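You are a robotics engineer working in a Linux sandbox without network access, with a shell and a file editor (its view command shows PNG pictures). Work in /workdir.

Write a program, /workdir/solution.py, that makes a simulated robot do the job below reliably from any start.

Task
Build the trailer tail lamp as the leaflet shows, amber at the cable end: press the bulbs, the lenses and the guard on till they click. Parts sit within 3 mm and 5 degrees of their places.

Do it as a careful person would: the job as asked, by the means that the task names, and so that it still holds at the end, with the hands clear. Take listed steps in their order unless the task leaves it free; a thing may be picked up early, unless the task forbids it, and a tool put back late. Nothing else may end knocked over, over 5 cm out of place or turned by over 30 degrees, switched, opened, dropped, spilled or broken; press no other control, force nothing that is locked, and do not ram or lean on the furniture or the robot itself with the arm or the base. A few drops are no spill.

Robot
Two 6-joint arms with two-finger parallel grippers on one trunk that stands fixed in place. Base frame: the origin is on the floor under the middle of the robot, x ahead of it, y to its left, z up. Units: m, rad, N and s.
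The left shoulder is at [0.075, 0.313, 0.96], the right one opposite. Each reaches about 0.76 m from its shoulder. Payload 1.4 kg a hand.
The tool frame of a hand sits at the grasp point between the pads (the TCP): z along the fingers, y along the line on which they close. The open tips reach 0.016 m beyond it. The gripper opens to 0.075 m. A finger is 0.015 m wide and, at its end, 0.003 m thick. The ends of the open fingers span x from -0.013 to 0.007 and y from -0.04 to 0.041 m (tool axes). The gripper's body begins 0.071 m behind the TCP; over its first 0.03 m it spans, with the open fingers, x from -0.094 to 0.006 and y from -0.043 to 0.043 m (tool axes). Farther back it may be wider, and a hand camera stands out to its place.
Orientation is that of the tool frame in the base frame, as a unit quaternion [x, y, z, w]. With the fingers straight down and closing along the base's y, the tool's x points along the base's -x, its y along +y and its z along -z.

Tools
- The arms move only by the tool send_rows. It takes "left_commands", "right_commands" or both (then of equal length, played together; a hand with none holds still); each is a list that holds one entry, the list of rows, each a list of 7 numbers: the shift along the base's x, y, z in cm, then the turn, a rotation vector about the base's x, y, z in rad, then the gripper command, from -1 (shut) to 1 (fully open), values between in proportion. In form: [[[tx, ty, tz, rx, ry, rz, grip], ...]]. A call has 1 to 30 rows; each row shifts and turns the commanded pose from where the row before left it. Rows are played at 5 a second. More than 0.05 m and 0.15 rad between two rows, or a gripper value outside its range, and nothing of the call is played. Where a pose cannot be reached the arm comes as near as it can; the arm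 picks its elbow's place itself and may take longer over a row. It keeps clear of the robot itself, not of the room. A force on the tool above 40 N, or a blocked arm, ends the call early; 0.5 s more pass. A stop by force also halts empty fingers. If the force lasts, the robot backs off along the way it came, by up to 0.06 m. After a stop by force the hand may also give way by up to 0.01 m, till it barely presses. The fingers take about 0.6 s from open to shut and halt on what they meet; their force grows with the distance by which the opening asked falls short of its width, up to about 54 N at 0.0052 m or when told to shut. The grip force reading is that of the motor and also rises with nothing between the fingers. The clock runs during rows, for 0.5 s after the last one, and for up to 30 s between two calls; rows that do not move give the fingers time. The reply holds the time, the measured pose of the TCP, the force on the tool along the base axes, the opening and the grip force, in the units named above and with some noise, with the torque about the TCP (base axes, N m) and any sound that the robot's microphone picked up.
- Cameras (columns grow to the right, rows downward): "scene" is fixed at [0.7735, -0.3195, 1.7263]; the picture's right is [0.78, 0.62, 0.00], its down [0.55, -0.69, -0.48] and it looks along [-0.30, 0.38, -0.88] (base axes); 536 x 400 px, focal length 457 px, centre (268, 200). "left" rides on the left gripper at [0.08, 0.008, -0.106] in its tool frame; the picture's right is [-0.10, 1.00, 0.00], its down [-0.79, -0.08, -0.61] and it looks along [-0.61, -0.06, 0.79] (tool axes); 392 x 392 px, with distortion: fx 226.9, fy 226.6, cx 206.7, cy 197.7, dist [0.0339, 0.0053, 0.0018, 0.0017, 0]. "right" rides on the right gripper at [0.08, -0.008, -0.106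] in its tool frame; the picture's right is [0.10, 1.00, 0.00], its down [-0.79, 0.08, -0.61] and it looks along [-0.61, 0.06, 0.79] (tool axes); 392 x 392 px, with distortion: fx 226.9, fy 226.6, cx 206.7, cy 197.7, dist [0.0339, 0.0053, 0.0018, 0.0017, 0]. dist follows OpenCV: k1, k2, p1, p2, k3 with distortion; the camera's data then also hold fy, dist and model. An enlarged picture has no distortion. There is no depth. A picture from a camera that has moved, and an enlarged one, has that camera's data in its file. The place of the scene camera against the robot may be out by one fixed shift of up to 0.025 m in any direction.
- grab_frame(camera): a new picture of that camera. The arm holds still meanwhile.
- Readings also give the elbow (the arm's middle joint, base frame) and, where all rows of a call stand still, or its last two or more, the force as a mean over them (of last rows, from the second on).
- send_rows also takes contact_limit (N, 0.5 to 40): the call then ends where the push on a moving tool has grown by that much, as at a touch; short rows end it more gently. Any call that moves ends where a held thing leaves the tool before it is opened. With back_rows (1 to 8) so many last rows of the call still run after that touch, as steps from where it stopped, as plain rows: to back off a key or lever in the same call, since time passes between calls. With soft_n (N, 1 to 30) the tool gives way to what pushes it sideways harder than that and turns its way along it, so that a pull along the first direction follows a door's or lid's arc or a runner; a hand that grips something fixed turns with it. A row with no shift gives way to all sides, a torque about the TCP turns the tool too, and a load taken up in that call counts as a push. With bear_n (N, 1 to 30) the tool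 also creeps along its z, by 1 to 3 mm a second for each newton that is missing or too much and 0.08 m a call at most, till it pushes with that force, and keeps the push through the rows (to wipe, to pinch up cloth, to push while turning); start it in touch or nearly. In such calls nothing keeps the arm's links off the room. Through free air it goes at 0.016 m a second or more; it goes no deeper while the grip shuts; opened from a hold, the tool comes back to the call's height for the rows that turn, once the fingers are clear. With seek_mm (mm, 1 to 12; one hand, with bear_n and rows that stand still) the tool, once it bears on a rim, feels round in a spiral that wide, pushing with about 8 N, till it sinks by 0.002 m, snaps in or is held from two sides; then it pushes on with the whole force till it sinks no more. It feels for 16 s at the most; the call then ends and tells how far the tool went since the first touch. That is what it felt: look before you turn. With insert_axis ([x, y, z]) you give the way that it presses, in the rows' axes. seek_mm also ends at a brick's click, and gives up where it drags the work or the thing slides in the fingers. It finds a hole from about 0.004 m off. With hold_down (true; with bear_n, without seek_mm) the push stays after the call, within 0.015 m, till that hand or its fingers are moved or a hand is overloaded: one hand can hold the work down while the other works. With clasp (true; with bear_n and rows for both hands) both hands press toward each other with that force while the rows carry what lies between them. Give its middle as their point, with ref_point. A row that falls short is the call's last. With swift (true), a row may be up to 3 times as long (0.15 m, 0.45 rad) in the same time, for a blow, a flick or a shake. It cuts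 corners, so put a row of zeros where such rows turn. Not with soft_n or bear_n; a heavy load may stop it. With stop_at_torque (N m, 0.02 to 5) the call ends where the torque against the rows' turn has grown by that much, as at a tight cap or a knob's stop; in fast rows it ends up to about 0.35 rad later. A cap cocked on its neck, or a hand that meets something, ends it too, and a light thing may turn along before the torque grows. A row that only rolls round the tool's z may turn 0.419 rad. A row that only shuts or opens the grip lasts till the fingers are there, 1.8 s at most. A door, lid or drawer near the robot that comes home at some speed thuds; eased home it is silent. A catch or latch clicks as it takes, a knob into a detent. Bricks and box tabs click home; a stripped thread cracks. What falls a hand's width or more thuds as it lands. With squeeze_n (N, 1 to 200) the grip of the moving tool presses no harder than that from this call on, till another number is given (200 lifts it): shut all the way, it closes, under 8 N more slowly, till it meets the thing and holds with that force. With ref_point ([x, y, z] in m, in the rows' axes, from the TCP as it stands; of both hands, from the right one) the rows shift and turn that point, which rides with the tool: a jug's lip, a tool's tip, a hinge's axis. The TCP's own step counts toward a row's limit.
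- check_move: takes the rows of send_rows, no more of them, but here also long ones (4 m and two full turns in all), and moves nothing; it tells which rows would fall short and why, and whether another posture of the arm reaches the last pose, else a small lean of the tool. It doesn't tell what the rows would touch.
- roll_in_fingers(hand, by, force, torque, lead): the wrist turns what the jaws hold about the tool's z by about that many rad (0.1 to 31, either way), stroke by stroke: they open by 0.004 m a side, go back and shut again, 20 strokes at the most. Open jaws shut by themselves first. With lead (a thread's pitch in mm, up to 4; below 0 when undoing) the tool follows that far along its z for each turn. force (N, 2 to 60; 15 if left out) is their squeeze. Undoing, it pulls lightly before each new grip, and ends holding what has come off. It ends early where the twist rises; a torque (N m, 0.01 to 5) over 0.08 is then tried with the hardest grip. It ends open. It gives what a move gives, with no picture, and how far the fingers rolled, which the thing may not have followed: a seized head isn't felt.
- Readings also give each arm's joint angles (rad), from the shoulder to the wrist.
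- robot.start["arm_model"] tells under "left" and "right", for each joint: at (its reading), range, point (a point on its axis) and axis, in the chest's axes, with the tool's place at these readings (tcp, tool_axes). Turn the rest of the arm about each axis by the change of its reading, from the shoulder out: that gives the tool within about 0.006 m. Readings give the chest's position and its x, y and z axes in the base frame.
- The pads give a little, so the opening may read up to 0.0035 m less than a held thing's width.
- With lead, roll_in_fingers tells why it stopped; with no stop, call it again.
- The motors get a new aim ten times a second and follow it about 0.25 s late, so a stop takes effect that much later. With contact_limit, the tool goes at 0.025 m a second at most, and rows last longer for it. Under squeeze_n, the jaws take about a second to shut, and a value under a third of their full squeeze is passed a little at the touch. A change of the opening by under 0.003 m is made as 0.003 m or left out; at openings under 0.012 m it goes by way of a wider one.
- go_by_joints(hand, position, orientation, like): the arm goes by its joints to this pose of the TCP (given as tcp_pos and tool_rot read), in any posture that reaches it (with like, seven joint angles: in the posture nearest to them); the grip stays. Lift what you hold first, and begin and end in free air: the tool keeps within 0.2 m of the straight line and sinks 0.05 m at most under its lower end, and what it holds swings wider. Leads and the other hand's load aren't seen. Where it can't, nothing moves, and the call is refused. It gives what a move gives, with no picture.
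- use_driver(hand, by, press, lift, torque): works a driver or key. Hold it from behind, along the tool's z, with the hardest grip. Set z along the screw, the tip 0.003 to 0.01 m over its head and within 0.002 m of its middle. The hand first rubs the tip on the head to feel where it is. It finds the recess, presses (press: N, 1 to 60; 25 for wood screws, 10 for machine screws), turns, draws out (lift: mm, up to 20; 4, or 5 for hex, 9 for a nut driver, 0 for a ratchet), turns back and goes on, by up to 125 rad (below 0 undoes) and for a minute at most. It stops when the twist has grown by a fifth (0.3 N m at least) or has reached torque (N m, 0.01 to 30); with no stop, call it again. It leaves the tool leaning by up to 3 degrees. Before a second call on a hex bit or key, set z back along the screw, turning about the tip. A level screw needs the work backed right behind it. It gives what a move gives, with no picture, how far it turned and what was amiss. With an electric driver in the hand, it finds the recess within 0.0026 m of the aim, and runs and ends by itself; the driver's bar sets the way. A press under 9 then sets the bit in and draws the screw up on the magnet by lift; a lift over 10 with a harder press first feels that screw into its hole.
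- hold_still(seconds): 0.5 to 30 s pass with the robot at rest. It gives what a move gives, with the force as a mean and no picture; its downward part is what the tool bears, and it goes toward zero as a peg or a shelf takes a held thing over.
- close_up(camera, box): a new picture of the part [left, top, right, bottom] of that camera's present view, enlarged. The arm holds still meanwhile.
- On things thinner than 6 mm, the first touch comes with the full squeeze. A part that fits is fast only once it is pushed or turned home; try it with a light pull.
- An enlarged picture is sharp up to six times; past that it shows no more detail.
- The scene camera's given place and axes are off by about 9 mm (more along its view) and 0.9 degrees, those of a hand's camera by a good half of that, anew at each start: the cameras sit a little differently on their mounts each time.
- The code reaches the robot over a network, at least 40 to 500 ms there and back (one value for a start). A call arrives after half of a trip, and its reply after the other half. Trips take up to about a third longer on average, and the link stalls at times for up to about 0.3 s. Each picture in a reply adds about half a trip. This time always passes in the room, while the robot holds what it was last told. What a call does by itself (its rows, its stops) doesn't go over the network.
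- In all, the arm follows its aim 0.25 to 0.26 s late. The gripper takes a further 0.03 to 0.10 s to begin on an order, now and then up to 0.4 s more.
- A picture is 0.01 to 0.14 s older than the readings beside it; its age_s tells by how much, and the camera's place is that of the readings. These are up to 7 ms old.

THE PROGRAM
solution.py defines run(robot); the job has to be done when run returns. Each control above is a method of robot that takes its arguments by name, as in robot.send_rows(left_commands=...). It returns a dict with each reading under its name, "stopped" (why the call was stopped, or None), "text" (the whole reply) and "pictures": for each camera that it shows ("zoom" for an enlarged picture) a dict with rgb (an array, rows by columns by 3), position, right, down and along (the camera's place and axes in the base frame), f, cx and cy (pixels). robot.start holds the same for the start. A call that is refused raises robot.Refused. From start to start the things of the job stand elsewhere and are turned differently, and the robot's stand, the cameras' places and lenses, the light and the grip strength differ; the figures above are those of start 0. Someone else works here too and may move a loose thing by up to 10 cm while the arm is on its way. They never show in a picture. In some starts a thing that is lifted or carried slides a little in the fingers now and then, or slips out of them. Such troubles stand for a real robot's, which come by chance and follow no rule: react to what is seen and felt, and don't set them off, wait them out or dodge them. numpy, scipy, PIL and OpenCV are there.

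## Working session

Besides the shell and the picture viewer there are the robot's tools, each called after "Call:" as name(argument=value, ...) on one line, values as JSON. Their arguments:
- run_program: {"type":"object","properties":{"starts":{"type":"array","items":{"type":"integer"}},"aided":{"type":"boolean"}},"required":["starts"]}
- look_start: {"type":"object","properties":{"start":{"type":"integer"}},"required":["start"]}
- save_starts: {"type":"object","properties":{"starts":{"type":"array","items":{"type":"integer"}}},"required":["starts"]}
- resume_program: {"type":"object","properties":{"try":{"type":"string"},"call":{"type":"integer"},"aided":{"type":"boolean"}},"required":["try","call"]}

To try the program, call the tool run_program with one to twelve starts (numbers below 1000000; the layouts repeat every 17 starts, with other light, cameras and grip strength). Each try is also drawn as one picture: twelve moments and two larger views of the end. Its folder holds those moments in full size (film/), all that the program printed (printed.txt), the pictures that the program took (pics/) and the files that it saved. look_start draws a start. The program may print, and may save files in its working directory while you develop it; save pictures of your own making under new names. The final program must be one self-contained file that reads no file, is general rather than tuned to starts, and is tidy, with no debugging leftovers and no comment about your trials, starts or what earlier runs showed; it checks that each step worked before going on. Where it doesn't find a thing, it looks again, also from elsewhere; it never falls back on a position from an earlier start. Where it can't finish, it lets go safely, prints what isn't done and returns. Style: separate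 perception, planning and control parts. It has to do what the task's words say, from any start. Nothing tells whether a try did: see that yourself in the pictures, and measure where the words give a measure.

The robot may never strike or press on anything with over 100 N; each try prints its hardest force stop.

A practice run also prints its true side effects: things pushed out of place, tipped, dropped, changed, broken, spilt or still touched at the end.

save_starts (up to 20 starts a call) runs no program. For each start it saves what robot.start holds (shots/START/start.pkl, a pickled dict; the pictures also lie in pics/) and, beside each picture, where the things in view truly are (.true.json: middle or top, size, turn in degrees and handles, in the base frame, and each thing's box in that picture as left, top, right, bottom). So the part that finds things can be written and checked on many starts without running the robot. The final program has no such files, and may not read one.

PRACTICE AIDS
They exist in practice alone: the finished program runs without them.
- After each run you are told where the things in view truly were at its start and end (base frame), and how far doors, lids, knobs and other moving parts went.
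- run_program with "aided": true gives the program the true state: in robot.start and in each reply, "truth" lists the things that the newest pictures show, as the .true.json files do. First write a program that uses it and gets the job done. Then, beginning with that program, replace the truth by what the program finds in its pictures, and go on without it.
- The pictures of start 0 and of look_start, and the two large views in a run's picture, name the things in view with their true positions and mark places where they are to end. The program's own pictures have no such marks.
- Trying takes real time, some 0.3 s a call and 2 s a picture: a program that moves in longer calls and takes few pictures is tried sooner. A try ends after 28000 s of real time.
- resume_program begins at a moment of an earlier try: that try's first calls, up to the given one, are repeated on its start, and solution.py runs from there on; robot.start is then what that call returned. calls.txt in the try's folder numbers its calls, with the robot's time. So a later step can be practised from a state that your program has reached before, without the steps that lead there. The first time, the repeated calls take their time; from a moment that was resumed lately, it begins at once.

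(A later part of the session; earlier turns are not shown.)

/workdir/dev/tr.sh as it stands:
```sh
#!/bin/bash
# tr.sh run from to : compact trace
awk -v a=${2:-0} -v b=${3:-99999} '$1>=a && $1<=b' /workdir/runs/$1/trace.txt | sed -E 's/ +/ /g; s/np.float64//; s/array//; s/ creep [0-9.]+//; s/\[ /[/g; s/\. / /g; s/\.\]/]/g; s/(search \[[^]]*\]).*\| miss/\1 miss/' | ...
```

```bash
cd /workdir; cat src/p3b_shapes.py src/p3c_parts.py src/p3d_bench.py; cat dev/trace.py
```

```text
# ======================================================================================================
# Perception, 2: the shapes of the parts and of the hand
# ======================================================================================================

# Colours, as their differences in redness, blueness and brightness from the bench.
METAL, PAPER, BLACK, ORANGE = (-0.1, 0.17, 0.0), (-0.08, 0.13, 0.05), (-0.1, 0.17, -0.25), (0.4, -0.3, -0.15)


@functools.lru_cache(maxsize=1)
def grain(size):
    """Faint noise, which keeps a blank part of a picture from matching anything."""
    return np.random.default_rng(0).normal(0, 0.02, size).astype(np.float32)


class Plan:
    """A coarse picture of a shape from above, painted from boxes: (x range, y range, colour)."""

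    def __init__(self, half_size, height, step, boxes):
        self.height, self.step = height, step
        xs, ys = (np.arange(-round(half / step), round(half / step) + 1) * step for half in half_size)
        self.image = np.zeros((len(ys), len(xs), 3), np.float32)
        for box_x, box_y, colour in boxes:
            cover_x, cover_y = (np.clip(np.minimum(v - low, high - v) / step + 0.5, 0, 1)
                                for v, (low, high) in ((xs, box_x), (ys, box_y)))
            self.image += np.outer(cover_y, cover_x)[..., None] * (colour - self.image)
        self.image = cv2.GaussianBlur(self.image, (0, 0), 1.0)

    @classmethod
    def spot(cls, radius, height, colour):
        side = (-0.85 * radius, 0.85 * radius)
        return cls((1.9 * radius, 1.9 * radius), height, radius / 5, [(side, side, colour)])

    def match(self, flat):
        return cv2.matchTemplate(flat + grain(flat.shape), self.image, cv2.TM_CCOEFF_NORMED)


class Rim:
    """A plan that is only a round edge, of any colour."""

    def __init__(self, radius, height):
        self.height, self.step = height, radius / 16
        y, x = np.mgrid[-20:21, -20:21]
        band, direction = np.exp(-0.5 * ((np.hypot(x, y) - 16) / 1.5) ** 2), np.arctan2(y, x)
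        self.image = np.float32(np.dstack([np.cos(2 * direction) * band, np.sin(2 * direction) * band]) / band.sum())

    def match(self, flat):
        return cv2.matchTemplate(np.dstack(edge_maps(flat, 0.015)[2:]), self.image, cv2.TM_CCORR)


class Shape:
    """What a kind of thing looks like; outline(eye) gives its edges as seen from a place in its own frame."""
    map = "colour"          # the picture's map in which they are sought
    contrast = 0.02         # the step in that map which counts as a clear edge
    yaws = (0.0,)           # the turns at which its plans are tried
    guesses = 16            # how many of their best matches are followed up
    height_doubt = 0.003    # how far a fit may move it up or down
    rests = (pose(),)       # the poses in which it is laid out on the bench
    falls = ()              # the ways in which it may lie after a fall, each a stack of poses
    feet = ((0, 0, 0),)     # the points that go first into its seat
    least_quality = 0.6     # of a fit that counts as a find

    @property
    def points(self):
        return np.concatenate([solid.points for solid in self.solids])

    def edge_doubt(self, points):
        """How far a glossy surface may move the edges at these points in or out."""
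        return 0.0


class Housing(Shape):
    """Its origin is on the bench under the plate's middle; x runs away from the cable."""
    name, middle, size = "housing", (0, 0, 0.02), 0.2
    WELLS = (-0.102, -0.034, 0.034, 0.102)
    FLOOR, SOCKET_TOP, RIM = 0.020, 0.032, 0.034
    CABLE = [(x, 0, 0.011) for x in (-0.194, -0.19, -0.186)]
    map, contrast, least_quality = "grey", 0.03, 0.7
    yaws, rests = circle(72), (pose(), pose(rot_z(np.pi)))
    solids = ([Solid.box((-0.16, 0.16), (-0.047, 0.047), (0, 0.0195)),
               Solid.box((-0.2, -0.16), (-0.008, 0.008), (0, 0.018))]
              + [Solid.round([(0.0322, 0), (0.0322, 0.0335)], x) for x in WELLS]
              + [Solid.box((s * 0.1384, s * 0.1536), (-0.027, 0.027), (0, 0.0315)) for s in (-1, 1)])
    plans = [Plan((0.19, 0.065), 0.024, 0.004,
                  [((-0.16, 0.16), (-0.047, 0.047), BLACK)]
                  + [((x - 0.022, x + 0.022), (-0.043, -0.034), PAPER) for x in WELLS]
                  + [((x - 0.009, x + 0.009), (-0.009, 0.009), METAL) for x in WELLS])]

    def outline(self, eye):
        labels = [oblong((x - 0.022, x + 0.022), (-0.043, -0.034), 0.0201, (10, 4), -1) for x in self.WELLS]
        plate = oblong((-0.16, 0.16), (-0.047, 0.047), 0.016, (40, 10), 1)
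        towards = unit(eye - plate[:, :3])
        side_on = (towards * plate[:, 6:9]).sum(1)
        plate[side_on > 0, 2] = 0.003
        plate = plate[(side_on > -0.9 * towards[:, 2]) & (side_on < 0)]
        top = oblong((-0.156, 0.156), (-0.043, 0.043), self.FLOOR, (30, 8), 1)
        towards = unit(eye - top[:, :3])
        top = top[(towards * top[:, 6:9]).sum(1) < -1.1 * towards[:, 2]]
        low = unhidden(np.concatenate(labels + [plate, top]), self.solids[2:], eye)
        sockets = [np.r_[ring(0.011, self.SOCKET_TOP, 24, -1, x), ring(0.0078, 0.0313, 16, 1, x)] for x in self.WELLS]
        rims = [np.r_[facing(ring(0.0322, self.RIM, 28, -1, x), eye, -0.1), facing(ring(0.0287, self.RIM, 28, 1, x), eye, -0.1)]
                for x in self.WELLS]
        return np.concatenate([low] + rims + sockets)


class Block(Shape):
    """The cork block for the bulbs. Its origin is on the bench under its middle; x runs along it."""
    name, middle, size = "block", (0, 0, 0.018), 0.13
    HOLES = (-0.084, -0.028, 0.028, 0.084)
    HOLE_FLOOR, TOP = 0.005, 0.018
    yaws, guesses = circle(90)[:45], 12
    solids = [Solid.box((-0.106, 0.106), (-0.022, 0.022), (0, TOP)),
              Solid.box((-0.126, 0.126), (-0.011, 0.011), (0, 0.003)),
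              Solid.box((-0.121, 0.121), (-0.005, 0.005), (0, 0.006))]
    plans = [Plan((0.135, 0.032), TOP, 0.003,
                  [((-0.126, 0.126), (-0.011, 0.011), METAL), ((-0.106, 0.106), (-0.022, 0.022), (0.04, 0, -0.06))]
                  + [((x - 0.007, x + 0.007), (-0.007, 0.007), (0, 0.08, -0.3)) for x in HOLES])]

    def outline(self, eye):
        tabs = unhidden(oblong((-0.126, 0.126), (-0.011, 0.011), 0.002, (56, 5)), self.solids[:1], eye)
        return np.concatenate([oblong((-0.106, 0.106), (-0.022, 0.022), self.TOP, (24, 6)), tabs[np.abs(tabs[:, 0]) > 0.106]]
                              + [ring(0.0076, self.TOP, 16, 0, x) for x in self.HOLES])


class Leaflet(Shape):
    """Its origin is the middle of its face's lower edge; y runs to its back."""
    name, middle, size = "leaflet", (0, 0, 0), 0.3
    FACE = [(-0.21, 0, 0.002), (0.21, 0, 0.002), (0.21, 0.153, 0.265), (-0.21, 0.153, 0.265)]
    contrast, yaws, guesses, least_quality = 0.03, circle(90), 3, 0.7
    solids = [Solid(FACE + [(-0.21, 0.193, 0), (0.21, 0.193, 0)])]
    plans = [Plan((0.24, 0.035), 0.0, 0.005, [((-0.21, 0.21), (0, 0.035), PAPER)])]

    def outline(self, eye):
        return np.concatenate([line(self.FACE[k - 1], self.FACE[k], n) for k, n in enumerate((20, 40, 20))])


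# Sections of a finger in the tool frame: z, the x of its back edge, and its thickness.
FINGER = np.array([(0.016, -0.013, 0.003), (0, -0.0215, 0.006), (-0.02, -0.037, 0.01), (-0.041, -0.054, 0.02),
                   (-0.054, -0.096, 0.029), (-0.07, -0.096, 0.029)])
FINGER_FRONT = 0.007
PALM = Solid.box((-0.098, 0.007), (-0.047, 0.047), (-0.105, -0.064))
TRUNK = [Solid.box((-0.08, 0.16), (-0.44, 0.44), (0.8, 0.85)), Solid.box((-0.08, 0.01), (-0.035, 0.035), (0.85, 1.6)),
         *(Solid.box((x - 0.04, x + 0.04), (y - 0.04, y + 0.04), (0.85, 1.0)) for x, y, _ in ARM_FOOT.values())]


def hand_solids(width, margin=0.0015):
    """The gripper's body and its fingers, in the tool frame."""
    return [PALM] + [Solid([(x, side * (width / 2 + y), z + margin) for z, back, thick in FINGER[pair]
                            for x in (back, FINGER_FRONT + margin) for y in (-margin, thick + margin)])
                     for side in (-1, 1) for pair in ([0, 2], [2, 3], [3, 4, 5])]


def arm_solids(model, q):
    """An arm's links and its hand, roughly."""
    joints, _, tcp = skeleton(model.side, q)
    ends = apply(model.foot, np.r_[joints[1:5], apply(tcp, [(-0.03, 0, -0.06), (0.06, 0, -0.11), (0, 0, -0.02)])])
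    return [Solid(np.r_[a + 0.05 * CORNERS, b + 0.05 * CORNERS]) for a, b in zip(ends, ends[1:])]

def lying(height, tilt, count):
    """The poses of a round part on its side, with its origin at this height."""
    return pose(rot_z(circle(count)) @ rot_y(-tilt), UP * height)


def upside_down(height):
    return pose(rot_y(np.pi), [UP * height])


class Reflector(Shape):
    """Its origin is in the middle of its foot."""
    name, middle, size = "reflector", (0, 0, 0.011), 0.026
    RADIUS, HEIGHT = 0.023, 0.022
    least_quality = 0.5
    solids = [Solid.round([(RADIUS, 0), (RADIUS, HEIGHT)])]
    plans = [Rim(0.022, HEIGHT), Plan.spot(RADIUS, 0.016, METAL)]
    falls = (upside_down(HEIGHT), lying(RADIUS, np.pi / 2, 24))

    def outline(self, eye):
        hole, rim, foot = ring(0.0114, 0.001, 24), ring(self.RADIUS, self.HEIGHT, 48), ring(self.RADIUS, 0, 32)
        sides = silhouette([(self.RADIUS, 0), (self.RADIUS, self.HEIGHT)], eye, 0.002)
        sides = sides[(np.abs(sides[:, 5]) > 0.9) & (abs(unit(eye)[2]) < 0.55)]
        if eye[2] < 0:
            return np.r_[foot, hole, facing(rim, eye), sides]
        if eye[2] < self.HEIGHT + 0.003:
            return np.r_[facing(foot, eye), facing(rim, eye), sides]
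        through = hole[:, :3] + (eye - hole[:, :3]) * self.HEIGHT / eye[2]
        return np.r_[rim, ring(0.0211, self.HEIGHT, 48), facing(foot, eye), hole[np.hypot(*through.T[:2]) < 0.02], sides]


class Lens(Shape):
    """Its origin is in the middle of its foot."""
    name, middle, size = "lens", (0, 0, 0.023), 0.036
    RADIUS, HEIGHT = 0.028, 0.046
    PROFILE = [(0.028, 0), (0.028, 0.0296), (0.0269, 0.0344), (0.0238, 0.0402), (0.0179, 0.046)]
    contrast = 0.015
    solids = [Solid.round(PROFILE)]
    plans = [Plan.spot(0.03, 0.024, colour) for colour in (ORANGE, PAPER)]
    falls = (upside_down(HEIGHT), lying(RADIUS, np.pi / 2, 24))

    def outline(self, eye):
        end = ring(*self.PROFILE[-1], 32) if eye[2] > self.HEIGHT else facing(ring(*self.PROFILE[0], 32), eye)
        return np.r_[silhouette(self.PROFILE, eye, 0.002), end]

    def edge_doubt(self, points):
        return 0.0003


class Bulb(Shape):
    """Its origin is in the middle of its globe; z runs from the cap to the crown."""
    name, middle, size = "bulb", (0, 0, 0), 0.029
    RADIUS, FOOT, NECK, LEAN = 0.012, -0.028, -0.0108, np.radians(79)
    CAP = [(0.0035, FOOT), (0.00725, -0.0249), (0.00725, NECK)]
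    GLOBE = [(0.00725, NECK), (0.0114, -0.0032), (0.012, 0.001), (0.0112, 0.0063), (0.008, 0.0103), (0.004, 0.012)]
    height_doubt, least_quality, feet = 0.0005, 0.62, ((0, 0, FOOT),)
    solids = [Solid.round(CAP), Solid.round(GLOBE)]
    plans = [Plan.spot(0.012, 0.021, colour) for colour in (ORANGE, PAPER)]
    rests = (pose(at=UP * (Block.HOLE_FLOOR - FOOT)), *lying(RADIUS, LEAN, 24))

    def outline(self, eye):
        """The cap is also seen through the glass."""
        globe, collar = silhouette(self.GLOBE, eye, 0.001), facing(ring(*self.CAP[-1], 32), eye, 0.3)
        return np.r_[unhidden(globe[globe[:, 2] > self.NECK + 0.001], self.solids[:1], eye),
                     silhouette(self.CAP, eye, 0.0008), unhidden(collar, self.solids[1:], eye)]

    def edge_doubt(self, points):
        return 0.0004 * (points[:, 2] > self.NECK + 0.0005)


class Guard(Shape):
    """Its origin is on the bench under its middle; x runs along it."""
    name, middle, size = "guard", (0, 0, 0.057), 0.16
    HEIGHT, END = 0.062, 0.146
    feet = ((-END, 0, 0), (END, 0, 0))
    yaws, guesses, least_quality = circle(120)[:60], 4, 0.66
    solids = ([Solid.box((x - 0.0025, x + 0.0025), (-0.022, 0.022), (0, 0.062)) for x in (-0.146, 0.146)]
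              + [Solid.box((-0.146, 0.146), (s * 0.019, s * 0.022), (0.052, 0.062)) for s in (-1, 1)]
              + [Solid.box((x - 0.003, x + 0.003), (-0.019, 0.019), (0.052, 0.062)) for x in (-0.068, 0, 0.068)])
    plans = [Plan((0.16, 0.036), HEIGHT - 0.003, 0.0025,
                  [((-0.146, 0.146), (y - 0.002, y + 0.002), METAL) for y in (-0.0205, 0.0205)]
                  + [((x - 0.003, x + 0.003), (-0.022, 0.022), METAL) for x in (-0.146, -0.068, 0, 0.068, 0.146)])]

    def outline(self, eye):
        top = self.HEIGHT - 0.0003
        edges = [line((-0.143, y, top), (0.143, y, top), 36) for y in (-0.022, -0.019, 0.019, 0.022)]
        edges += [line((x + dx, -0.019, top), (x + dx, 0.019, top), 8) for x in (-0.068, 0, 0.068) for dx in (-0.003, 0.003)]
        for x in (-self.END, self.END):
            near = x + 0.0025 * np.sign(eye[0] - x)
            edges += [line((x + dx, -0.022, top), (x + dx, 0.022, top), 8) for dx in (-0.0025, 0.0025)]
            edges += [line((near, y, 0), (near, y, 0.052), 6) for y in (-0.022, 0.022)]
            edges.append(line((near, -0.022, 0), (near, 0.022, 0), 6))
        return unhidden(np.concatenate(edges), self.solids, eye)


HOUSING, BLOCK, LEAFLET = Housing(), Block(), Leaflet()
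REFLECTOR, LENS, BULB, GUARD = Reflector(), Lens(), Bulb(), Guard()



# ======================================================================================================
# Perception, 3: finding the things on the bench
# ======================================================================================================

# How many there are of each kind and colour; each kind is sought before those that it may hide.
STOCK = {(LEAFLET, ""): 1, (GUARD, ""): 1, (LENS, "amber"): 1, (LENS, "red"): 2, (LENS, "clear"): 1,
         (REFLECTOR, ""): 4, (BLOCK, ""): 1, (BULB, "amber"): 1, (BULB, "clear"): 3}
SEARCH_GRID = np.array([*itertools.product(np.arange(0.18, 0.83, 0.04), np.arange(-0.76, 0.77, 0.04), [BENCH_Z + 0.02])])


@dataclass(eq=False)
class Thing:
    shape: Shape
    pose: np.ndarray
    colour: str = ""
    quality: float = 0.0    # of the best fit so far
    detail: float = 0.0     # pixels per metre in the picture that gave its pose

    @property
    def middle(self):
        return apply(self.pose, self.shape.middle)

    @property
    def solids(self):
        return [solid.placed(self.pose) for solid in self.shape.solids]


def paint_at(view, points):
    """The median logarithms of red, green and blue at these points."""
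    pixels = np.clip(np.round(view.project(points)).astype(int), 0, view.size - 1)
    return np.median(np.log(view.rgb[pixels[:, 1], pixels[:, 0]] + 20.0), axis=0)


def colour_of(view, shape, m):
    if shape not in (LENS, BULB):
        return ""
    red, green, blue = paint_at(view, apply(m, shape.middle + 0.55 * shape.RADIUS * CORNERS))
    return "clear" if red - blue < 0.9 else "red" if green - blue < 0.35 * (red - blue) else "amber"
< truncated lines 296-298 >
... radius, mounted=(), hints=()):
    """The housing's best fit within radius of centre. Its blue cable tells which way round it lies.

    mounted: the bodies on it, in its own frame. hints: poses near which it is likely to be.
    """
    def tried(m, reach=0.015, swing=0.06):
        fit = best_fit(view, HOUSING, m @ pose(rot_z(np.arange(-swing, swing + 0.01, 0.03))), reach,
                       [0.03, 0.03, 0.02, 0.05, 0.05, 0.1], [solid.placed(m) for solid in mounted])
        cable = apply(fit.pose, HOUSING.CABLE)
        red, _, blue = paint_at(view, cable)
        fit.quality += 0.2 * (blue - red > 0.3 and view.shows(cable).all())
        return fit

    guesses = match_plan(view, HOUSING.plans[0], centre, radius, HOUSING.yaws, 5)
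    fits = [tried(guess @ rest) for guess in guesses for rest in HOUSING.rests] + [tried(hint, 0.05, 0.3) for hint in hints]
    if fits:
        best = max(fits, key=lambda fit: fit.quality)
        fits += [tried(best.pose @ pose(at=(x - HOUSING.WELLS[1], 0, 0))) for x in HOUSING.WELLS[:3]]
    return max((fit for fit in fits if fit.quality > HOUSING.least_quality), key=lambda fit: fit.quality, default=None)


def at_rest(shape, m):
    """The nearest pose in which a shape can lie still on the bench, unless it lies on something else."""
    rest = min(itertools.chain(shape.rests, *shape.falls), key=lambda rest: abs(rest[2, 2] - m[2, 2]))
    if m[2, 3] > BENCH_Z + rest[2, 3] + 0.012:
        return m
    axis = unit(m[:3, 2] * (1, 1, 0)) * np.hypot(*rest[:2, 2]) + UP * rest[2, 2]
    return pose(turn_between(m[:3, 2], axis) @ m[:3, :3], (*m[:2, 3], BENCH_Z + rest[2, 3]))


class Bench:
    """What is known of the things on the bench."""

    def __init__(self):
        self.housing = None
        self.loose = []     # also the leaflet and the block
        self.fitted = []    # parts on the housing, each with its pose in the housing's frame
        self.lost = []      # parts that are no longer where they were last known to be
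        self.phantoms = []  # finds that a closer look did not bear out
        self.ground = []    # points at which things have been seen to lie
        self.looks = np.zeros(len(SEARCH_GRID))     # how well each place has been searched
        self.searches = 0   # since the last loss; the more there were, the likelier it is that the part has fallen over

    def stock(self, shape, colour=None):
        return [thing for thing in self.loose if thing.shape is shape and colour in (None, thing.colour)]

    def wanted(self, shape, colour):
        return STOCK.get((shape, colour), 0) - sum((p.shape, p.colour) == (shape, colour) for p, _ in self.fitted)

    def missing(self):
        return [kind for kind in STOCK if len(self.stock(*kind)) < self.wanted(*kind)]

    def things(self, but=()):
        return [thing for thing in [self.housing, *self.loose, *(part for part, _ in self.fitted)] if thing not in but]

    def solids(self, but=()):
        return [solid for thing in self.things(but) for solid in thing.solids]

    def mounted(self):
        return [solid.placed(seat) for part, seat in self.fitted for solid in part.shape.solids]

    def move_housing(self, m):
        self.housing = Thing(HOUSING, on_bench(*m[:2, 3], heading(m[:3, 0])))
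        for part, seat in self.fitted:
            part.pose = self.housing.pose @ seat

    def lose(self, part):
        """Notes that a part is not where it was thought to be. The block is sought anew along with a bulb."""
        if part in self.loose:
            self.phantoms.append(part)
        self.loose = [thing for thing in self.loose if thing is not part and (thing.shape, part.shape) != (BLOCK, BULB)]
        self.lost.append(part)
        self.looks[:] = self.searches = 0

    def search(self, view, centre, radius, robot_solids):
        """Takes in what a view shows, within radius of centre, of the kinds that are missing."""
        for shape in dict.fromkeys(shape for shape, _ in self.missing()):
            if shape is BULB and not self.stock(BLOCK):
                continue
            solids = robot_solids + self.solids(but=self.stock(shape))
            for plan in shape.plans:
                for guess in match_plan(view, plan, centre, radius, shape.yaws, shape.guesses, solids):
                    finds = [self.try_guess(view, shape, starts, solids, odds)
                             for starts, odds in self.rests_at(view, shape, guess, plan.height)]
                    self.take_in(view, max(finds, key=lambda find: find.quality))
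        seen = (np.linalg.norm(SEARCH_GRID - centre, axis=1) < radius) & view.shows(SEARCH_GRID, self.solids())
        for offset in rot_z(circle(4)) @ (0.03, 0, 0):
            seen &= view.shows(SEARCH_GRID + offset, robot_solids, border=10)
        self.looks += seen * np.minimum(1, view.detail(SEARCH_GRID) / 900) ** 2
        self.searches += 1

    def rests_at(self, view, shape, guess, height):
        """The ways in which a shape may lie where its plan was matched: stacks of poses, each with its odds."""
        def under_sight(rests):
            poses = guess @ np.array(rests)
            middles = apply(poses, shape.middle)
            return shifted(poses, view.at_height(view.project(guess[:3, 3] + UP * height), middles[:, 2:]) - middles)

        if len(shape.yaws) > 1:
            return [(guess @ pose(rot_z(np.linspace(-0.02, 0.02, 9) / shape.size)), 1)]
        poses = under_sight(shape.rests)
        if shape is BULB:
            x, y, _ = apply(inverse(self.stock(BLOCK)[0].pose), poses[0, :3, 3])
            poses = poses[:1] if np.hypot(np.subtract(Block.HOLES, x), y).min() < 0.009 else poses[1:]
        falls = shape.falls if any(part.shape is shape for part in self.lost) else ()
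        return [(poses, 1), *((under_sight(way), min(0.92, 0.76 + 0.04 * self.searches)) for way in falls)]

    def try_guess(self, view, shape, starts, solids, odds):
        fit = best_fit(view, shape, starts, 0.01 + 0.08 * shape.size, [0.02, 0.02, shape.height_doubt, 0.02, 0.02, 0.3], solids)
        found = Thing(shape, at_rest(shape, fit.pose), colour_of(view, shape, fit.pose), fit.quality * odds)
        found.detail = view.detail(found.middle)
        if any(other.shape is shape and other.pose[:3, 2] @ found.pose[:3, 2] > 0.8
               and np.linalg.norm(other.middle - found.middle) < 0.5 * shape.size for other in self.phantoms):
            found.quality *= 0.8
        if shape.size < 0.05 and any(solid.holds(found.middle, 0.3 * shape.size) for solid in solids):
            found.quality *= 0.6
        return found

    def take_in(self, view, found):
        """Adds a find that is good enough, unless a better one of the same thing or enough of its kind are known."""
        shape, sight = found.shape, unit(found.middle - view.eye)
        if found.quality < shape.least_quality:
            return
        for known in self.stock(shape):
            if np.linalg.norm(np.cross(known.middle - found.middle, sight)) < 0.7 * shape.size:
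                if found.detail * found.quality ** 2 > known.detail * known.quality ** 2:
                    self.loose[self.loose.index(known)] = found
                return
        self.loose.append(found)
        self.ground.append(found.pose[:2, 3])
        rivals = self.stock(shape, found.colour)
        if len(rivals) > self.wanted(shape, found.colour):
            self.loose.remove(min(rivals, key=lambda thing: thing.quality))


# ---------------------------------------------------------------- development tracing
import pickle as _pickle, time as _time
np.set_printoptions(precision=3, suppress=True, linewidth=200)
_LOG = []; _S = {}; _T0 = _time.time()
class _Budget(Exception): pass
def _mm(v): return np.round(np.asarray(v, float) * 1000, 1)
def _say(*a):
    open('trace.txt', 'a').write('%4d ' % _S['robot'].n + ' '.join(map(str, a)) + '\n')
class _Spy:
    def __init__(s, r): s.r = r; s.start = r.start; s.Refused = r.Refused; s.n = 0; s.truth = r.start.get('truth'); s.last = r.start
    def __getattr__(s, name):
        f = getattr(s.r, name)
        def call(**kw):
            if s.n > 1800 or _time.time() - _T0 > 9000: raise _Budget()
            r = f(**kw); s.n += 1; s.last = r if 'time_s' in r else s.last
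            if 'truth' in r: s.truth = r['truth']
            odd = [l[:260] for l in r['text'].splitlines() if not l.startswith(('left_', 'right_', 'chest', 'time_s', 'truth', 'right joints allow', 'left joints allow')) and l.strip()]
            if odd and (name == 'send_rows' or 'heard' in r): _say('      TEXT', odd[:4])
            return r
        return call
def _wrap(cls, name, before=None, after=None):
    f = getattr(cls, name)
    def g(*a, **k):
        if before: before(*a, **k)
        r = f(*a, **k)
        if after: after(r, *a, **k)
        return r
    setattr(cls, name, g)
def _desc(mv):
    return mv and '%s cost %.1f tilt %d az %d at %s w %.0f' % (mv.side, mv.cost, np.degrees(np.arcsin(-mv.tcp[2, 0])), np.degrees(heading(-mv.tcp[:3, 0])), _mm(mv.part[:3, 3]).round(), mv.hold.width * 1000)
def _things(b): return ' '.join('%s%s%.2f(%d,%d)' % (t.shape.name[:3], t.colour[:1], t.quality, *(t.pose[:2, 3] * 1000)) for t in b.loose)
_best_fit = best_fit
def best_fit(view, shape, starts, reach, spread, solids=(), finest=0.001, favour=0.0):
    fit = _best_fit(view, shape, starts, reach, spread, solids, finest, favour)
    if not _S.get('quiet'):
        m = starts[len(starts) // 2]
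        _say('    fit', shape.name, 'sup %.2f q %.2f' % (fit.support, fit.quality), _mm(fit.pose[:3, 3] - m[:3, 3]), _mm(rot_log(fit.pose[:3, :3] @ m[:3, :3].T)).round(), 'creep %.1f' % (1000 * gap(view.given, forward(view.arm.side, _S['scout'].arms[view.arm.side].q) @ view.arm.given_mount)[0]))
        _LOG.append(dict(call=_S['robot'].n, cam=view.arm.side, eye=view.pose, q=view.q, shape=shape.name, starts=starts, reach=reach, spread=spread, finest=finest, favour=favour, fit=fit.pose, support=fit.support, quality=fit.quality,
                         blinds=[(s.points, s.planes) for s in view.blinds], things=[(t.shape.name, t.pose) for t in _S['scout'].bench.things()], truth=_S['robot'].truth,
                         held=_S['scout'].arms[view.arm.side].load is not None, tcp=_S['scout'].arms[view.arm.side].tcp))
    return fit
def _quiet(f):
    def g(*a, **k):
        _S['quiet'] = 1; t = _time.process_time()
        try: return f(*a, **k)
        finally: _S['quiet'] = 0; _S['cpu'] = _time.process_time() - t
    return g
_find_housing = _quiet(find_housing); Bench.search = _quiet(Bench.search)
def find_housing(view, *a):
    fit = _find_housing(view, *a)
    _say('  find_housing', fit and ('%.2f' % fit.quality, _mm(fit.pose[:3, 3]), round(np.degrees(heading(fit.pose[:3, 0])), 1)), 'cpu %.0f' % _S['cpu'])
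    return fit
def _searched(r, b, view, centre, radius, solids):
    _say('  search', _mm(centre).round(), _things(b), '| miss', [a.name + c for a, c in b.missing()], 'cpu %.0f' % _S['cpu'])
    _LOG.append(dict(call=_S['robot'].n, search=centre, cam=view.arm.side if view.arm else 'scene', eye=view.pose, blinds=[(s.points, s.planes) for s in view.blinds], things=[(t.shape.name, t.pose) for t in b.things()], truth=_S['robot'].truth))
_wrap(Bench, 'search', after=_searched)
_wrap(Scout, 'calibrate', lambda s, a: _say('CALIBRATE', a.side), lambda r, s, a: _say('  model', a.model.agreeing(), len(a.model.sightings), _mm(a.model.x).round()))
_wrap(Scout, 'look_in_hand', after=lambda r, s, a: _say('    in hand', _mm(untwist(inverse(a.load.hold.tcp) @ a.load.tcp))))
_wrap(Fitter, 'fit', lambda s, shape, c, x: _say('=== FIT', shape.name, c, x, 't=%d' % _S['robot'].last['time_s']))
_wrap(Fitter, 'recover', lambda s, e: _say('!!! SETBACK', e))
_wrap(Bench, 'lose', lambda s, p: _say('!!! LOST', p.shape.name, _mm(p.pose[:3, 3])))
_wrap(Fitter, 'take_back', lambda s: _say('!!! TAKE BACK'))
_wrap(Fitter, 'inspect', after=lambda r, s, seat: _say('  inspect', r))
_wrap(Planner, 'fetch', after=lambda r, *a: _say(' FETCH', r and _desc(r[1])))
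_wrap(Planner, 'put', after=lambda r, *a: _say(' PUT', _desc(r)))
_wrap(Planner, 'lay_down', after=lambda r, *a: _say(' LAY', _desc(r)))
_wrap(Planner, 'set_aside', after=lambda r, *a: _say(' ASIDE', _desc(r)))
_wrap(Planner, 'press', after=lambda r, *a: _say(' PRESS', _desc(r)))
_wrap(Arm, 'shut', after=lambda r, a, s: _say('    shut', _mm(a.width)))
def _missed(r, a, tcp, points): _S.setdefault('miss', []).append('%.1f/%.1f' % (r[0] * 1000, r[1] * 1000) + ('(%.0f,%.0f,%.0fN)' % tuple(a.force) if np.linalg.norm(a.force) > 6 else ''))
_wrap(Arm, 'miss', after=_missed)
_say0 = _say
def _say(*a):
    if _S.get('miss'): _say0('    miss', *_S.pop('miss'))
    _say0(*a)
_wrap(Arm, 'lower', lambda *a: _S.setdefault('miss', []).append('v'))
_wrap(Arm, 'settle', after=lambda *a: _S['miss'].append('|'))
_wrap(Scout, '__init__', after=lambda r, s, robot: _S.update(scout=s))
_read = Arm.read
def _rd(a, r):
    _read(a, r)
    if _S.get('pushing'): _S['pushing'][1].append('%s(%.0f,%.0f,%.0f)' % (','.join('%.1f' % v for v in _mm(apply(a.tcp, _S['pushing'][0][1]) - apply(*_S['pushing'][0]))), *a.force))
Arm.read = _rd
_wrap(Arm, 'push', lambda a, tcp, p: _S.update(pushing=((tcp, p), [])), lambda r, *a: _say('    push', *_S.pop('pushing')[1]))
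import os as _os, io as _io, base64 as _b64, zlib as _zlib
_NAMED = {k: v for k, v in globals().items() if isinstance(v, Shape) or isinstance(v, type) and v.__module__ == Shape.__module__}
class _P(_pickle.Pickler):
    def persistent_id(s, o): return 'robot' if o is _S['robot'] else next((k for k, v in _NAMED.items() if v is o), None)
class _U(_pickle.Unpickler):
    def persistent_load(s, k): return _S['robot'] if k == 'robot' else _NAMED[k]
def _checkpoint(fitter, *a):
    _os.makedirs('ck', exist_ok=True); f = _io.BytesIO(); r = _S['robot']
    start = dict(r.start, pictures={k: dict(p, rgb=0 * p['rgb']) for k, p in r.start['pictures'].items()})
    _P(f).dump((fitter, start, r.n)); open('ck/%d' % r.n, 'wb').write(_b64.b64encode(_zlib.compress(f.getvalue())))
for _n in ('fetch', 'deliver', 'press', 'inspect', 'take_back'): _wrap(Fitter, _n, _checkpoint)
_CK = None
def _resume(robot):
    fitter, robot.start, robot.n = _U(_io.BytesIO(_zlib.decompress(_b64.b64decode(_CK)))).load(); _S['scout'] = fitter.scout
    for k, v in vars(Fitter(fitter.scout)).items(): vars(fitter).setdefault(k, v)
    vars(fitter.scout).setdefault('overlooked', None)
    to_do = [(shape, colour, x) for shape, parts in STEPS for colour, x in parts][len(fitter.bench.fitted) - (fitter.placed is not None):][:_PARTS]
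    while to_do and fitter.fit(*to_do[0]): to_do.pop(0)
    persist(fitter.finish); print('left', len(to_do))
_run = run
def run(robot):
    _S['robot'] = _Spy(robot)
    try: (_resume if _CK else _run)(_S['robot'])
    except _Budget: print('BUDGET')
    finally:
        _say('END t=%d cpu=%d' % (_S['robot'].last['time_s'], _time.process_time())); _pickle.dump(_LOG, open('log.pkl', 'wb'))
```

```bash
cd /workdir; cat runs/030_start50/printed.txt | cut -c1-250 | head -60; grep -n -E "=== FIT|!!!|TEXT" runs/030_start50/trace.txt | grep -v "heard: a s" | cut -c1-170 | awk '$2<800' | head -70
```

```text
Setback: the fingers missed the reflector
Setback: the left hand does not come to rest where it should
Setback: the lens did not go into its seat
Setback: the lens did not go into its seat
Setback: the lens did not go into its seat
Setback: no guard for this place can be taken
Setback: no guard for this place can be taken
Setback: no guard for this place can be taken
Setback: no guard for this place can be taken
Setback: no guard for this place can be taken
Setback: no guard for this place can be taken
Setback: no guard for this place can be taken
Not done: guard
29:  67 === FIT reflector  -0.102 t=204
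35:  85 !!! SETBACK the fingers missed the reflector
58: 111 === FIT reflector  -0.034 t=324
81: 137 === FIT reflector  0.034 t=385
85: 150 !!! SETBACK the left hand does not come to rest where it should
108: 178 === FIT reflector  0.102 t=499
131: 208 === FIT bulb amber -0.102 t=572
169: 274       TEXT ['heard: snap']
171: 276 === FIT bulb clear -0.034 t=762
211: 343       TEXT ['heard: snap']
213: 345 === FIT bulb clear 0.034 t=962
250: 406       TEXT ['heard: snap']
252: 408 === FIT bulb clear 0.102 t=1123
294: 491       TEXT ['heard: snap']
296: 493 === FIT lens amber -0.102 t=1364
334: 563       TEXT ['heard: snap']
336: 565 === FIT lens red -0.034 t=1566
362: 609       TEXT ['heard: snap']
364: 611 === FIT lens red 0.034 t=1692
385: 640 !!! SETBACK the lens did not go into its seat
396: 652 !!! SETBACK the lens did not go into its seat
415: 690       TEXT ['heard: snap']
417: 692 === FIT lens clear 0.102 t=1927
439: 726 !!! SETBACK the lens did not go into its seat
455: 760       TEXT ['heard: snap']
457: 762 === FIT guard  0.0 t=2112
460: 768 !!! LOST guard [492.  132.5 740. ]
505:1046 !!! SETBACK no guard for this place can be taken
520:1136 !!! SETBACK no guard for this place can be taken
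535:1225 !!! SETBACK no guard for this place can be taken
550:1322 !!! SETBACK no guard for this place can be taken
565:1412 !!! SETBACK no guard for this place can be taken
```

```bash
cd /workdir; ls runs/030_start50 runs/030_start50/film; cat dev/sh.py; cat dev/ck.py; cat dev/logs.py
```

```text
runs/030_start50:
calls.txt
ck
film
film.png
log.pkl
pics
printed.txt
solution.py
trace.txt

runs/030_start50/film:
00_0s.png
01_100s.png
02_178s.png
03_363s.png
04_700s.png
05_970s.png
06_1330s.png
07_1645s.png
08_2262s.png
09_3096s.png
10_3439s.png
11_3889s.png
"sh.py run cols scale call... : pictures of these calls with fits drawn"
from logs import *
run=sys.argv[1];L=load(run);ims=[]
for c in sys.argv[4:]:
    r=run=c.split(":")[0] if ":" in c else run
    if ':' in c: r,c=c.split(':');L=load(r)
    es=[e for e in L if e['call']==int(c)]
    if not es: im=pic(r,numbers(r)[int(c)])['rgb'][...,::-1].copy()
    else:
        e=es[-1];v=view_at(r,e);k=2 if v.size[0]<500 else 1
        if 'search' in e:
            im=draw(v,None,None,k)
            for n,m in e['things']: draw(v,SH[n],m,k,im=im)
        else: im=draw(v,SH[e['shape']],e['fit'],k,solids=solids_at(e) if not e['held'] or e['shape']=='housing' else ())
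    im=cv2.resize(im,(784,784*im.shape[0]//im.shape[1]),interpolation=cv2.INTER_AREA);cv2.putText(im,c,(8,30),0,1,(0,255,255),2);ims.append(im)
mont(ims,'/workdir/v/a.png',int(sys.argv[2]),float(sys.argv[3]))
from logs import *
import solution as S, base64, zlib, io
class _R: n=0; start=None; truth=None; last={'time_s':0}
def ck(run,call):
    S._S['robot']=_R(); S._say=lambda *a:None; S._say0=lambda *a:None
    f,_R.start,_=S._U(io.BytesIO(zlib.decompress(base64.b64decode(open(f'/workdir/runs/{run}/ck/{call}').read())))).load(); S._S['scout']=f.scout; return f
from lib import *
import json
def pic(run,n):
    f=glob.glob(f'/workdir/runs/{run}/pics/{n:03d}_*.json')[0]
    d=json.load(open(f));d['rgb']=cv2.imread(f[:-4]+'png')[...,::-1];return d
_idx={}
def numbers(run):
    "call number -> picture number"
    if run not in _idx:
        p=sorted({int(os.path.basename(f).split('_')[0]) for f in glob.glob(f'/workdir/runs/{run}/pics/*.json')}-{0})
        c=[int(l.split()[0]) for l in open(f'/workdir/runs/{run}/calls.txt') if l.split()[-1] in('close_up','grab_frame')]
        _idx[run]=dict(zip(c[len(c)-len(p):],p))
    return _idx[run]
SH={s.name:s for s in (HOUSING,BLOCK,LEAFLET,REFLECTOR,LENS,BULB,GUARD)}
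def view_at(run,e,tiles=None):
    N=numbers(run);tiles=tiles or (1 if 'search' not in e else 9 if e['cam']=='scene' else 4)
    if e['call'] not in N: return None
    ps=[pic(run,N[e['call']-k]) for k in range(tiles)][::-1]
    v=View(stitch(ps) if tiles>1 else ps[0]);v.locate(e['eye']);v.blinds=[Solid(*b) for b in e['blinds']];return v
def solids_at(e,but=None):
    return [s for n,m in e['things'] if not(n==e.get('shape') and gap(m,e['fit'])[0]<.02) for s in Thing(SH[n],m).solids]
```

```bash
cd /workdir; W=230 dev/tr.sh 030_start50 0 70 | grep -v "fit housing" | head -20; W=170 dev/tr.sh 030_start50 692 800 | head -60
```

```text
 12 find_housing ('1.14', ([402 , 68.6, 757.3]), (-48.0)) cpu 2
 12 search [402 69 760] miss [] cpu 18
 12 CALIBRATE left
 18 find_housing ('1.08', ([403 , 50.8, 746.1]), (-51.5)) cpu 2
 39 model 11 11 [0 12 6 7 20 -57 7 -8 10 7 19 -1 -5 -12 5 -3 1 5 -8 5 4]
 39 CALIBRATE right
 47 find_housing ('1.08', ([407.8, 90.6, 750.3]), (-50.2)) cpu 2
 67 model 11 11 [0 1 4 53 -5 -40 6 -2 6 15 14 -7 -1 -17 4 0 -2 -0 -8 1 0]
 67 === FIT reflector -0.102 t=204
 67 FETCH left cost 0.0 tilt 12 az 51 at [493 266 740] w 46
 692 === FIT lens clear 0.102 t=1927
 692 FETCH right cost 0.7 tilt 49 az 21 at [697 -21 740] w 56
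 698 fit lens sup 0.87 q 0.86 [4.4 1.4 3.2] [1 5 23]
 701 miss 1.9/3.5 0.9/-1.8 |
 701 fit lens sup 0.88 q 0.85 [1.3 1 4.7] [-2 -1 -17]
 701 FETCH right cost 0.7 tilt 50 az 21 at [702 -18 740] w 56
 704 fit lens sup 0.89 q 0.86 [1.5 0.2 5.1] [-0 2 -2]
 707 miss 3.2/14.6 0.0/-0.3 |
 707 fit lens sup 0.88 q 0.86 [-0 -0 5.2] [-3 -1 -21]
 710 miss v 1.4/-1.4 1.4/-1.4
 710 shut 55.1
 712 fit lens sup 0.92 q 0.90 [0.3 -2.1 1.2] [18 -30 -2]
 712 in hand [0 0 0 0 0 0]
 712 PUT right cost 1.9 tilt 47 az 108 at [471 -8 765] w 56
 715 fit housing sup 0.77 q 0.58 [2.7 -2.5 2.9] [14 -29 -0]
 716 fit lens sup 0.89 q 0.70 [0.1 -0.5 0 ] [3 -7 0]
 716 in hand [0 0 0 0 0 0]
 723 miss 2.6/2.3 1.2/-0.2 1.7/-0.3 1.5/0.2 1.4/0.1 0.8/1.0 |
 723 fit lens sup 0.71 q 0.60 [0.1 -0.4 0.1] [2 -6 -0]
 723 fit lens sup 0.74 q 0.61 [0.3 -0.6 0.1] [1 -7 -1]
 723 in hand [0 0 0 0 0 0]
 726 miss v 2.9/11.7 4.7/11.1(-2,-1,6N) 4.7/11.1(-2,-1,6N)
 726 !!! SETBACK the lens did not go into its seat
 726 PUT right cost 2.5 tilt 47 az -21 at [474 -10 765] w 56
 729 fit housing sup 0.73 q 0.15 [-5.4 4.2 4 ] [21 2 -2]
 730 fit lens sup 0.86 q 0.86 [-0.7 0.1 0.5] [-11 -10 0]
 730 in hand [-0.4 0.1 1 -4.2 13.8 5 ]
 734 miss 3.3/5.0 0.8/-2.0 0.6/-0.5 |
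 734 fit lens sup 0.84 q 0.76 [-0.5 0.3 -0.2] [6 8 1]
 734 in hand [-0.4 0.1 1 -4.2 13.8 5 ]
 737 miss v 2.3/4.8 3.1/-2.0 3.1/-2.0
 737 fit lens sup 0.93 q 0.36 [-0.3 -0.2 -0.3] [8 19 0]
 737 in hand [-0.4 0.1 1 -4.2 13.8 5 ]
 744 miss 3.1/-2.0 3.1/-1.9 2.8/-1.4 2.7/-1.3 2.6/-1.0 2.5/-0.7 2.5/-0.7
 744 PRESS right cost 0.2 tilt 8 az 37 at [468 -6 762] w 0
 746 fit housing sup 0.88 q 0.59 [4.4 -0.6 0.4] [-2 -3 -0]
 747 shut 0.0
 760 miss 1.5/4.3 2.1/-6.7 0.3/-2.1 |
 760 TEXT ['heard: snap']
 761 push -0.1,-0.1,0.2(10,7,7) -0.5,-0.4,-0.5(2,2,7) -0.4,0.1,-1.0(6,4,11) -0.5,-0.1,-1.8(4,4,13) -0.5,-0.1,-2.5(3,4,15) -0.5,-0.2,-3.2(-2,-0,16) -0.5,-0.3,-3.8(3,3,18) 
 762 === FIT guard 0.0 t=2112
 762 FETCH left cost 0.0 tilt 10 az 39 at [492 132 740] w 6
 768 fit guard sup 0.24 q 0.23 [9.1 18.1 6.2] [-5 5 26]
 768 !!! LOST guard [492 132.5 740 ]
 774 search [497 150 760] miss ['guard'] cpu 2
 782 search [403 93 760] miss ['guard'] cpu 2
 790 search [602 226 760] miss ['guard'] cpu 2
 798 search [588 -69 760] miss ['guard'] cpu 2
```

View /workdir/runs/030_start50/film.png

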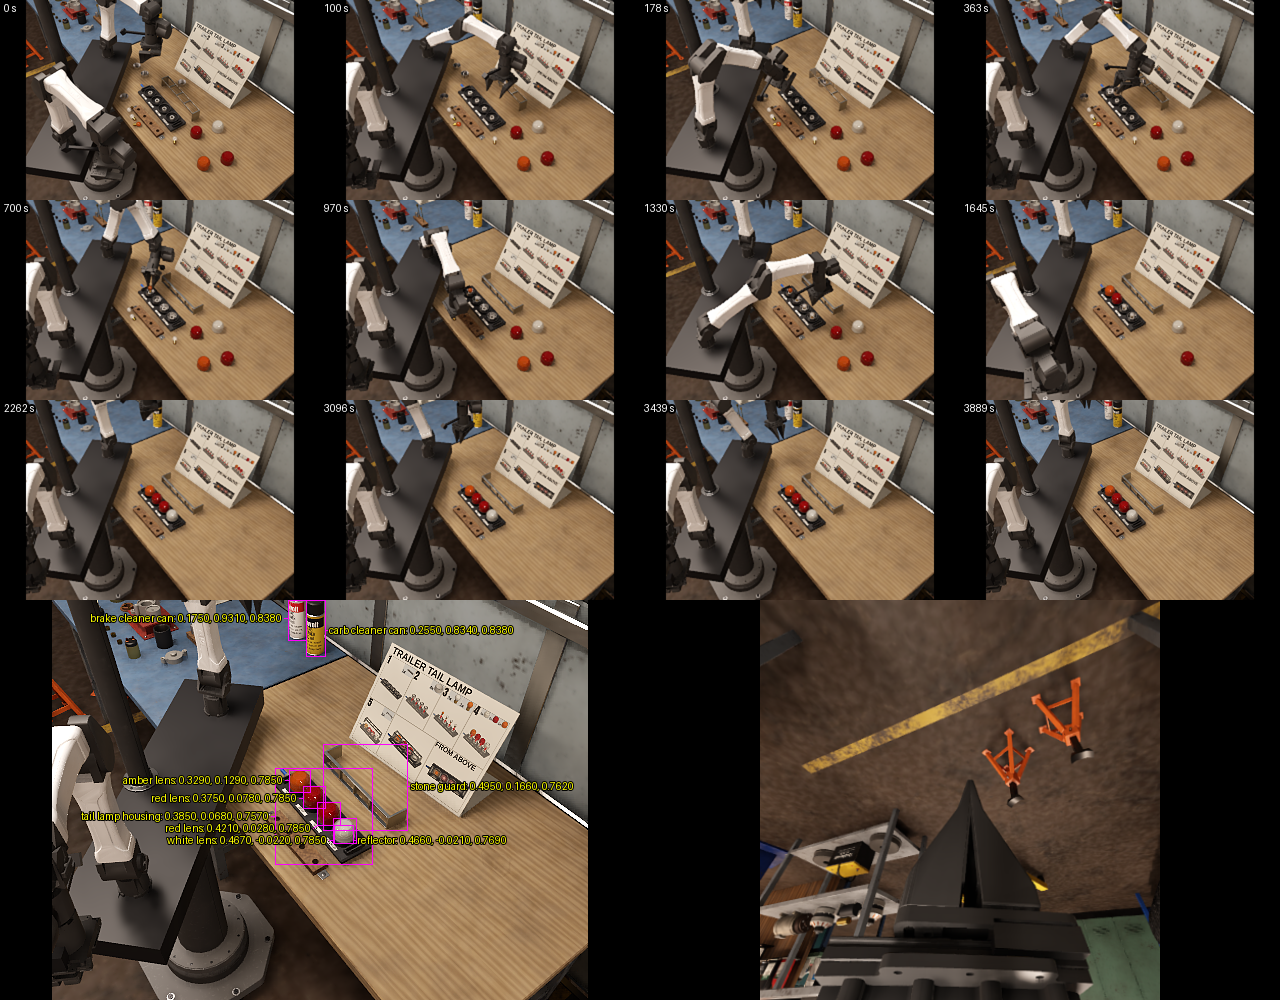

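```bash
cd /workdir; W=170 dev/tr.sh 030_start50 67 180; cd dev; python3 sh.py 030_start50 4 0.5 71 75 86 92 96 99 103 109 >/dev/null 2>&1; grep -n -E "close_up|grab_frame" ../runs/030_start50/calls.txt | awk '$1+0>66 && $1+0<140' | cut -d: -f2 | awk '{printf "%s ", $1}'
```

```text
 67 fit housing sup 0.82 q 0.77 [-0.1 1 0.5] [10 -2 0]
 67 model 11 11 [0 1 4 53 -5 -40 6 -2 6 15 14 -7 -1 -17 4 0 -2 -0 -8 1 0]
 67 === FIT reflector -0.102 t=204
 67 FETCH left cost 0.0 tilt 12 az 51 at [493 266 740] w 46
 73 fit reflector sup 0.75 q 0.58 [0.7 -1.6 -1.4] [3 1 -1]
 81 miss 6.3/6.7 7.0/3.3(-1,1,6N) 6.2/2.8(3,-1,8N) 3.4/2.6(3,-0,9N) 2.7/2.1(4,-1,11N) 2.6/3.5(1,1,9N) 0.5/2.8(2,-0,11N) |
 81 fit reflector sup 0.75 q 0.71 [0.1 -0.1 -2.3] [4 1 -0]
 85 miss v 5.8/28.8(-4,0,20N) 6.8/28.3(-3,2,22N) 8.0/27.4(-4,1,25N) 8.0/27.4(-4,1,25N)
 85 !!! SETBACK the fingers missed the reflector
 85 FETCH left cost 0.0 tilt 11 az 76 at [272 305 740] w 46
 88 fit reflector sup 0.98 q 0.88 [0.5 -0.9 0.1] [6 4 -2]
 92 miss 1.1/2.2 1.7/0.1 0.5/0.9 |
 92 fit reflector sup 0.98 q 0.88 [-0.6 -0.2 -0.3] [4 6 -2]
 95 miss v 0.7/-0.3 0.7/-0.3
 95 shut 45.0
 97 fit reflector sup 0.93 q 0.81 [-3.1 1.7 0.4] [0 4 -0]
 97 in hand [0.7 -0.4 0.1 -8.6 -0.2 -2.3]
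 97 PUT left cost 0.0 tilt 12 az -47 at [334 144 769] w 46
 100 fit housing sup 0.91 q 0.87 [0.3 0.2 -0.5] [3 -0 0]
 101 fit reflector sup 0.99 q 0.83 [0 0 0] [1 -2 0]
 101 in hand [0.7 -0.4 0.1 -8.6 -0.2 -2.3]
 103 miss 0.4/1.8 |
 103 fit reflector sup 0.93 q 0.80 [-0 0.1 0.1] [2 -1 -0]
 103 in hand [0.7 -0.4 0.1 -8.6 -0.2 -2.3]
 106 miss v 1.1/1.0 1.0/0.9 1.0/0.9
 106 fit reflector sup 0.96 q 0.81 [-0.4 0.5 0.4] [6 3 0]
 106 in hand [0.7 -0.4 0.1 -8.6 -0.2 -2.3]
 110 miss 1.0/0.9 1.2/0.9 1.2/0.9
 110 fit housing sup 0.89 q 0.85 [0.2 -0 -0.3] [4 -1 0]
 111 fit reflector sup 0.97 q 0.91 [-0.6 0.6 1 ] [-2 4 -0]
 111 inspect True
 111 === FIT reflector -0.034 t=324
 111 FETCH left cost 0.3 tilt -19 az -1 at [211 368 740] w 46
 114 fit reflector sup 0.93 q 0.89 [-0.7 -1.5 1 ] [2 3 0]
 118 miss 2.1/2.3 1.6/-0.3 0.9/-0.5 |
 118 fit reflector sup 0.92 q 0.88 [-0.4 0.6 0.5] [1 3 -0]
 121 miss v 2.2/-0.4 2.2/-0.4
 121 shut 45.2
 123 fit reflector sup 0.93 q 0.86 [0.8 0.1 -1.3] [7 14 -0]
 123 in hand [0 0 0 0 0 0]
 123 PUT left cost 0.0 tilt -19 az 31 at [380 94 769] w 46
 125 fit housing sup 0.89 q 0.84 [-1.7 0.2 -0.6] [-1 12 -0]
 126 fit reflector sup 0.97 q 0.90 [0 -0 -0.1] [-2 -1 0]
 126 in hand [0 0 0 0 0 0]
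 130 miss 1.1/3.7 1.6/-2.1 0.5/1.0 |
 130 fit reflector sup 0.91 q 0.81 [0 0 -0] [0 -2 -0]
 130 in hand [0 0 0 0 0 0]
 132 miss v 0.4/0.5 0.4/0.5
 132 fit reflector sup 0.94 q 0.86 [-0.1 -0.1 0.2] [-3 3 0]
 132 in hand [0 0 0 0 0 0]
 136 miss 0.4/0.5 0.4/0.4 0.4/0.4
 136 fit housing sup 0.90 q 0.86 [0.6 0.2 0.2] [-3 12 -1]
 137 fit reflector sup 0.94 q 0.92 [0.2 -0.5 1.2] [-1 2 -0]
 137 inspect True
 137 === FIT reflector 0.034 t=385
 137 FETCH left cost 0.4 tilt 11 az -83 at [494 264 740] w 46
 140 fit reflector sup 0.75 q 0.66 [-0.4 -1.4 -1.2] [-11 2 1]
 150 miss 2.2/18.5(-1,1,10N) 2.5/17.5(4,1,19N) 2.4/17.1(-1,2,21N) 2.5/16.5(0,2,26N) 2.2/15.6(-2,1,28N) 1.4/14.8(-1,2,29N) 0.4/14.3(2,1,29N) 0.6/14.1(1,0,30N) 0.6/14.0(0,1
 150 !!! SETBACK the left hand does not come to rest where it should
 150 FETCH left cost 0.4 tilt 11 az 86 at [494 263 740] w 46
 154 fit reflector sup 0.95 q 0.87 [0.1 1.5 -1.3] [5 5 -1]
 158 miss 0.2/3.1 2.7/-0.2 0.2/1.1 |
 158 fit reflector sup 0.95 q 0.88 [0 -0.3 -1.4] [3 5 -2]
 161 miss v 0.8/0.8 0.8/0.8
 161 shut 45.2
 163 fit reflector sup 0.83 q 0.73 [-2.4 0.4 0.3] [3 0 -0]
 163 in hand [1.1 -0.3 1.4 -4.4 0.9 3.2]
 163 PUT left cost 0.0 tilt 12 az -48 at [424 44 769] w 46
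 166 fit housing sup 0.94 q 0.74 [0.7 -0.8 -0.2] [-1 -1 1]
 167 fit reflector sup 0.94 q 0.84 [-0.1 0.1 0.1] [1 -1 0]
 167 in hand [1.1 -0.3 1.4 -4.4 0.9 3.2]
 171 miss 1.5/2.8 1.0/-0.7 0.7/-0.7 |
 171 fit reflector sup 0.92 q 0.78 [-0.1 0.2 0.2] [1 -0 0]
 171 in hand [1.1 -0.3 1.4 -4.4 0.9 3.2]
 173 miss v 0.4/0.5 0.4/0.5
 173 fit reflector sup 0.98 q 0.81 [-0.4 0.5 0.5] [5 2 0]
 173 in hand [1.1 -0.3 1.4 -4.4 0.9 3.2]
 177 miss 0.4/0.5 0.5/0.5 0.5/0.5
 177 fit housing sup 0.85 q 0.80 [0.4 -0 0.2] [-1 0 -0]
 178 fit reflector sup 0.97 q 0.91 [-0.6 0.5 1.5] [-3 3 -0]
 178 inspect True
 178 === FIT reflector 0.102 t=499
 178 FETCH left cost 1.0 tilt -10 az 1 at [198 105 740] w 46
67 73 81 88 92 97 100 101 103 106 110 111 114 118 123 125 126 130 132 136 137 
```

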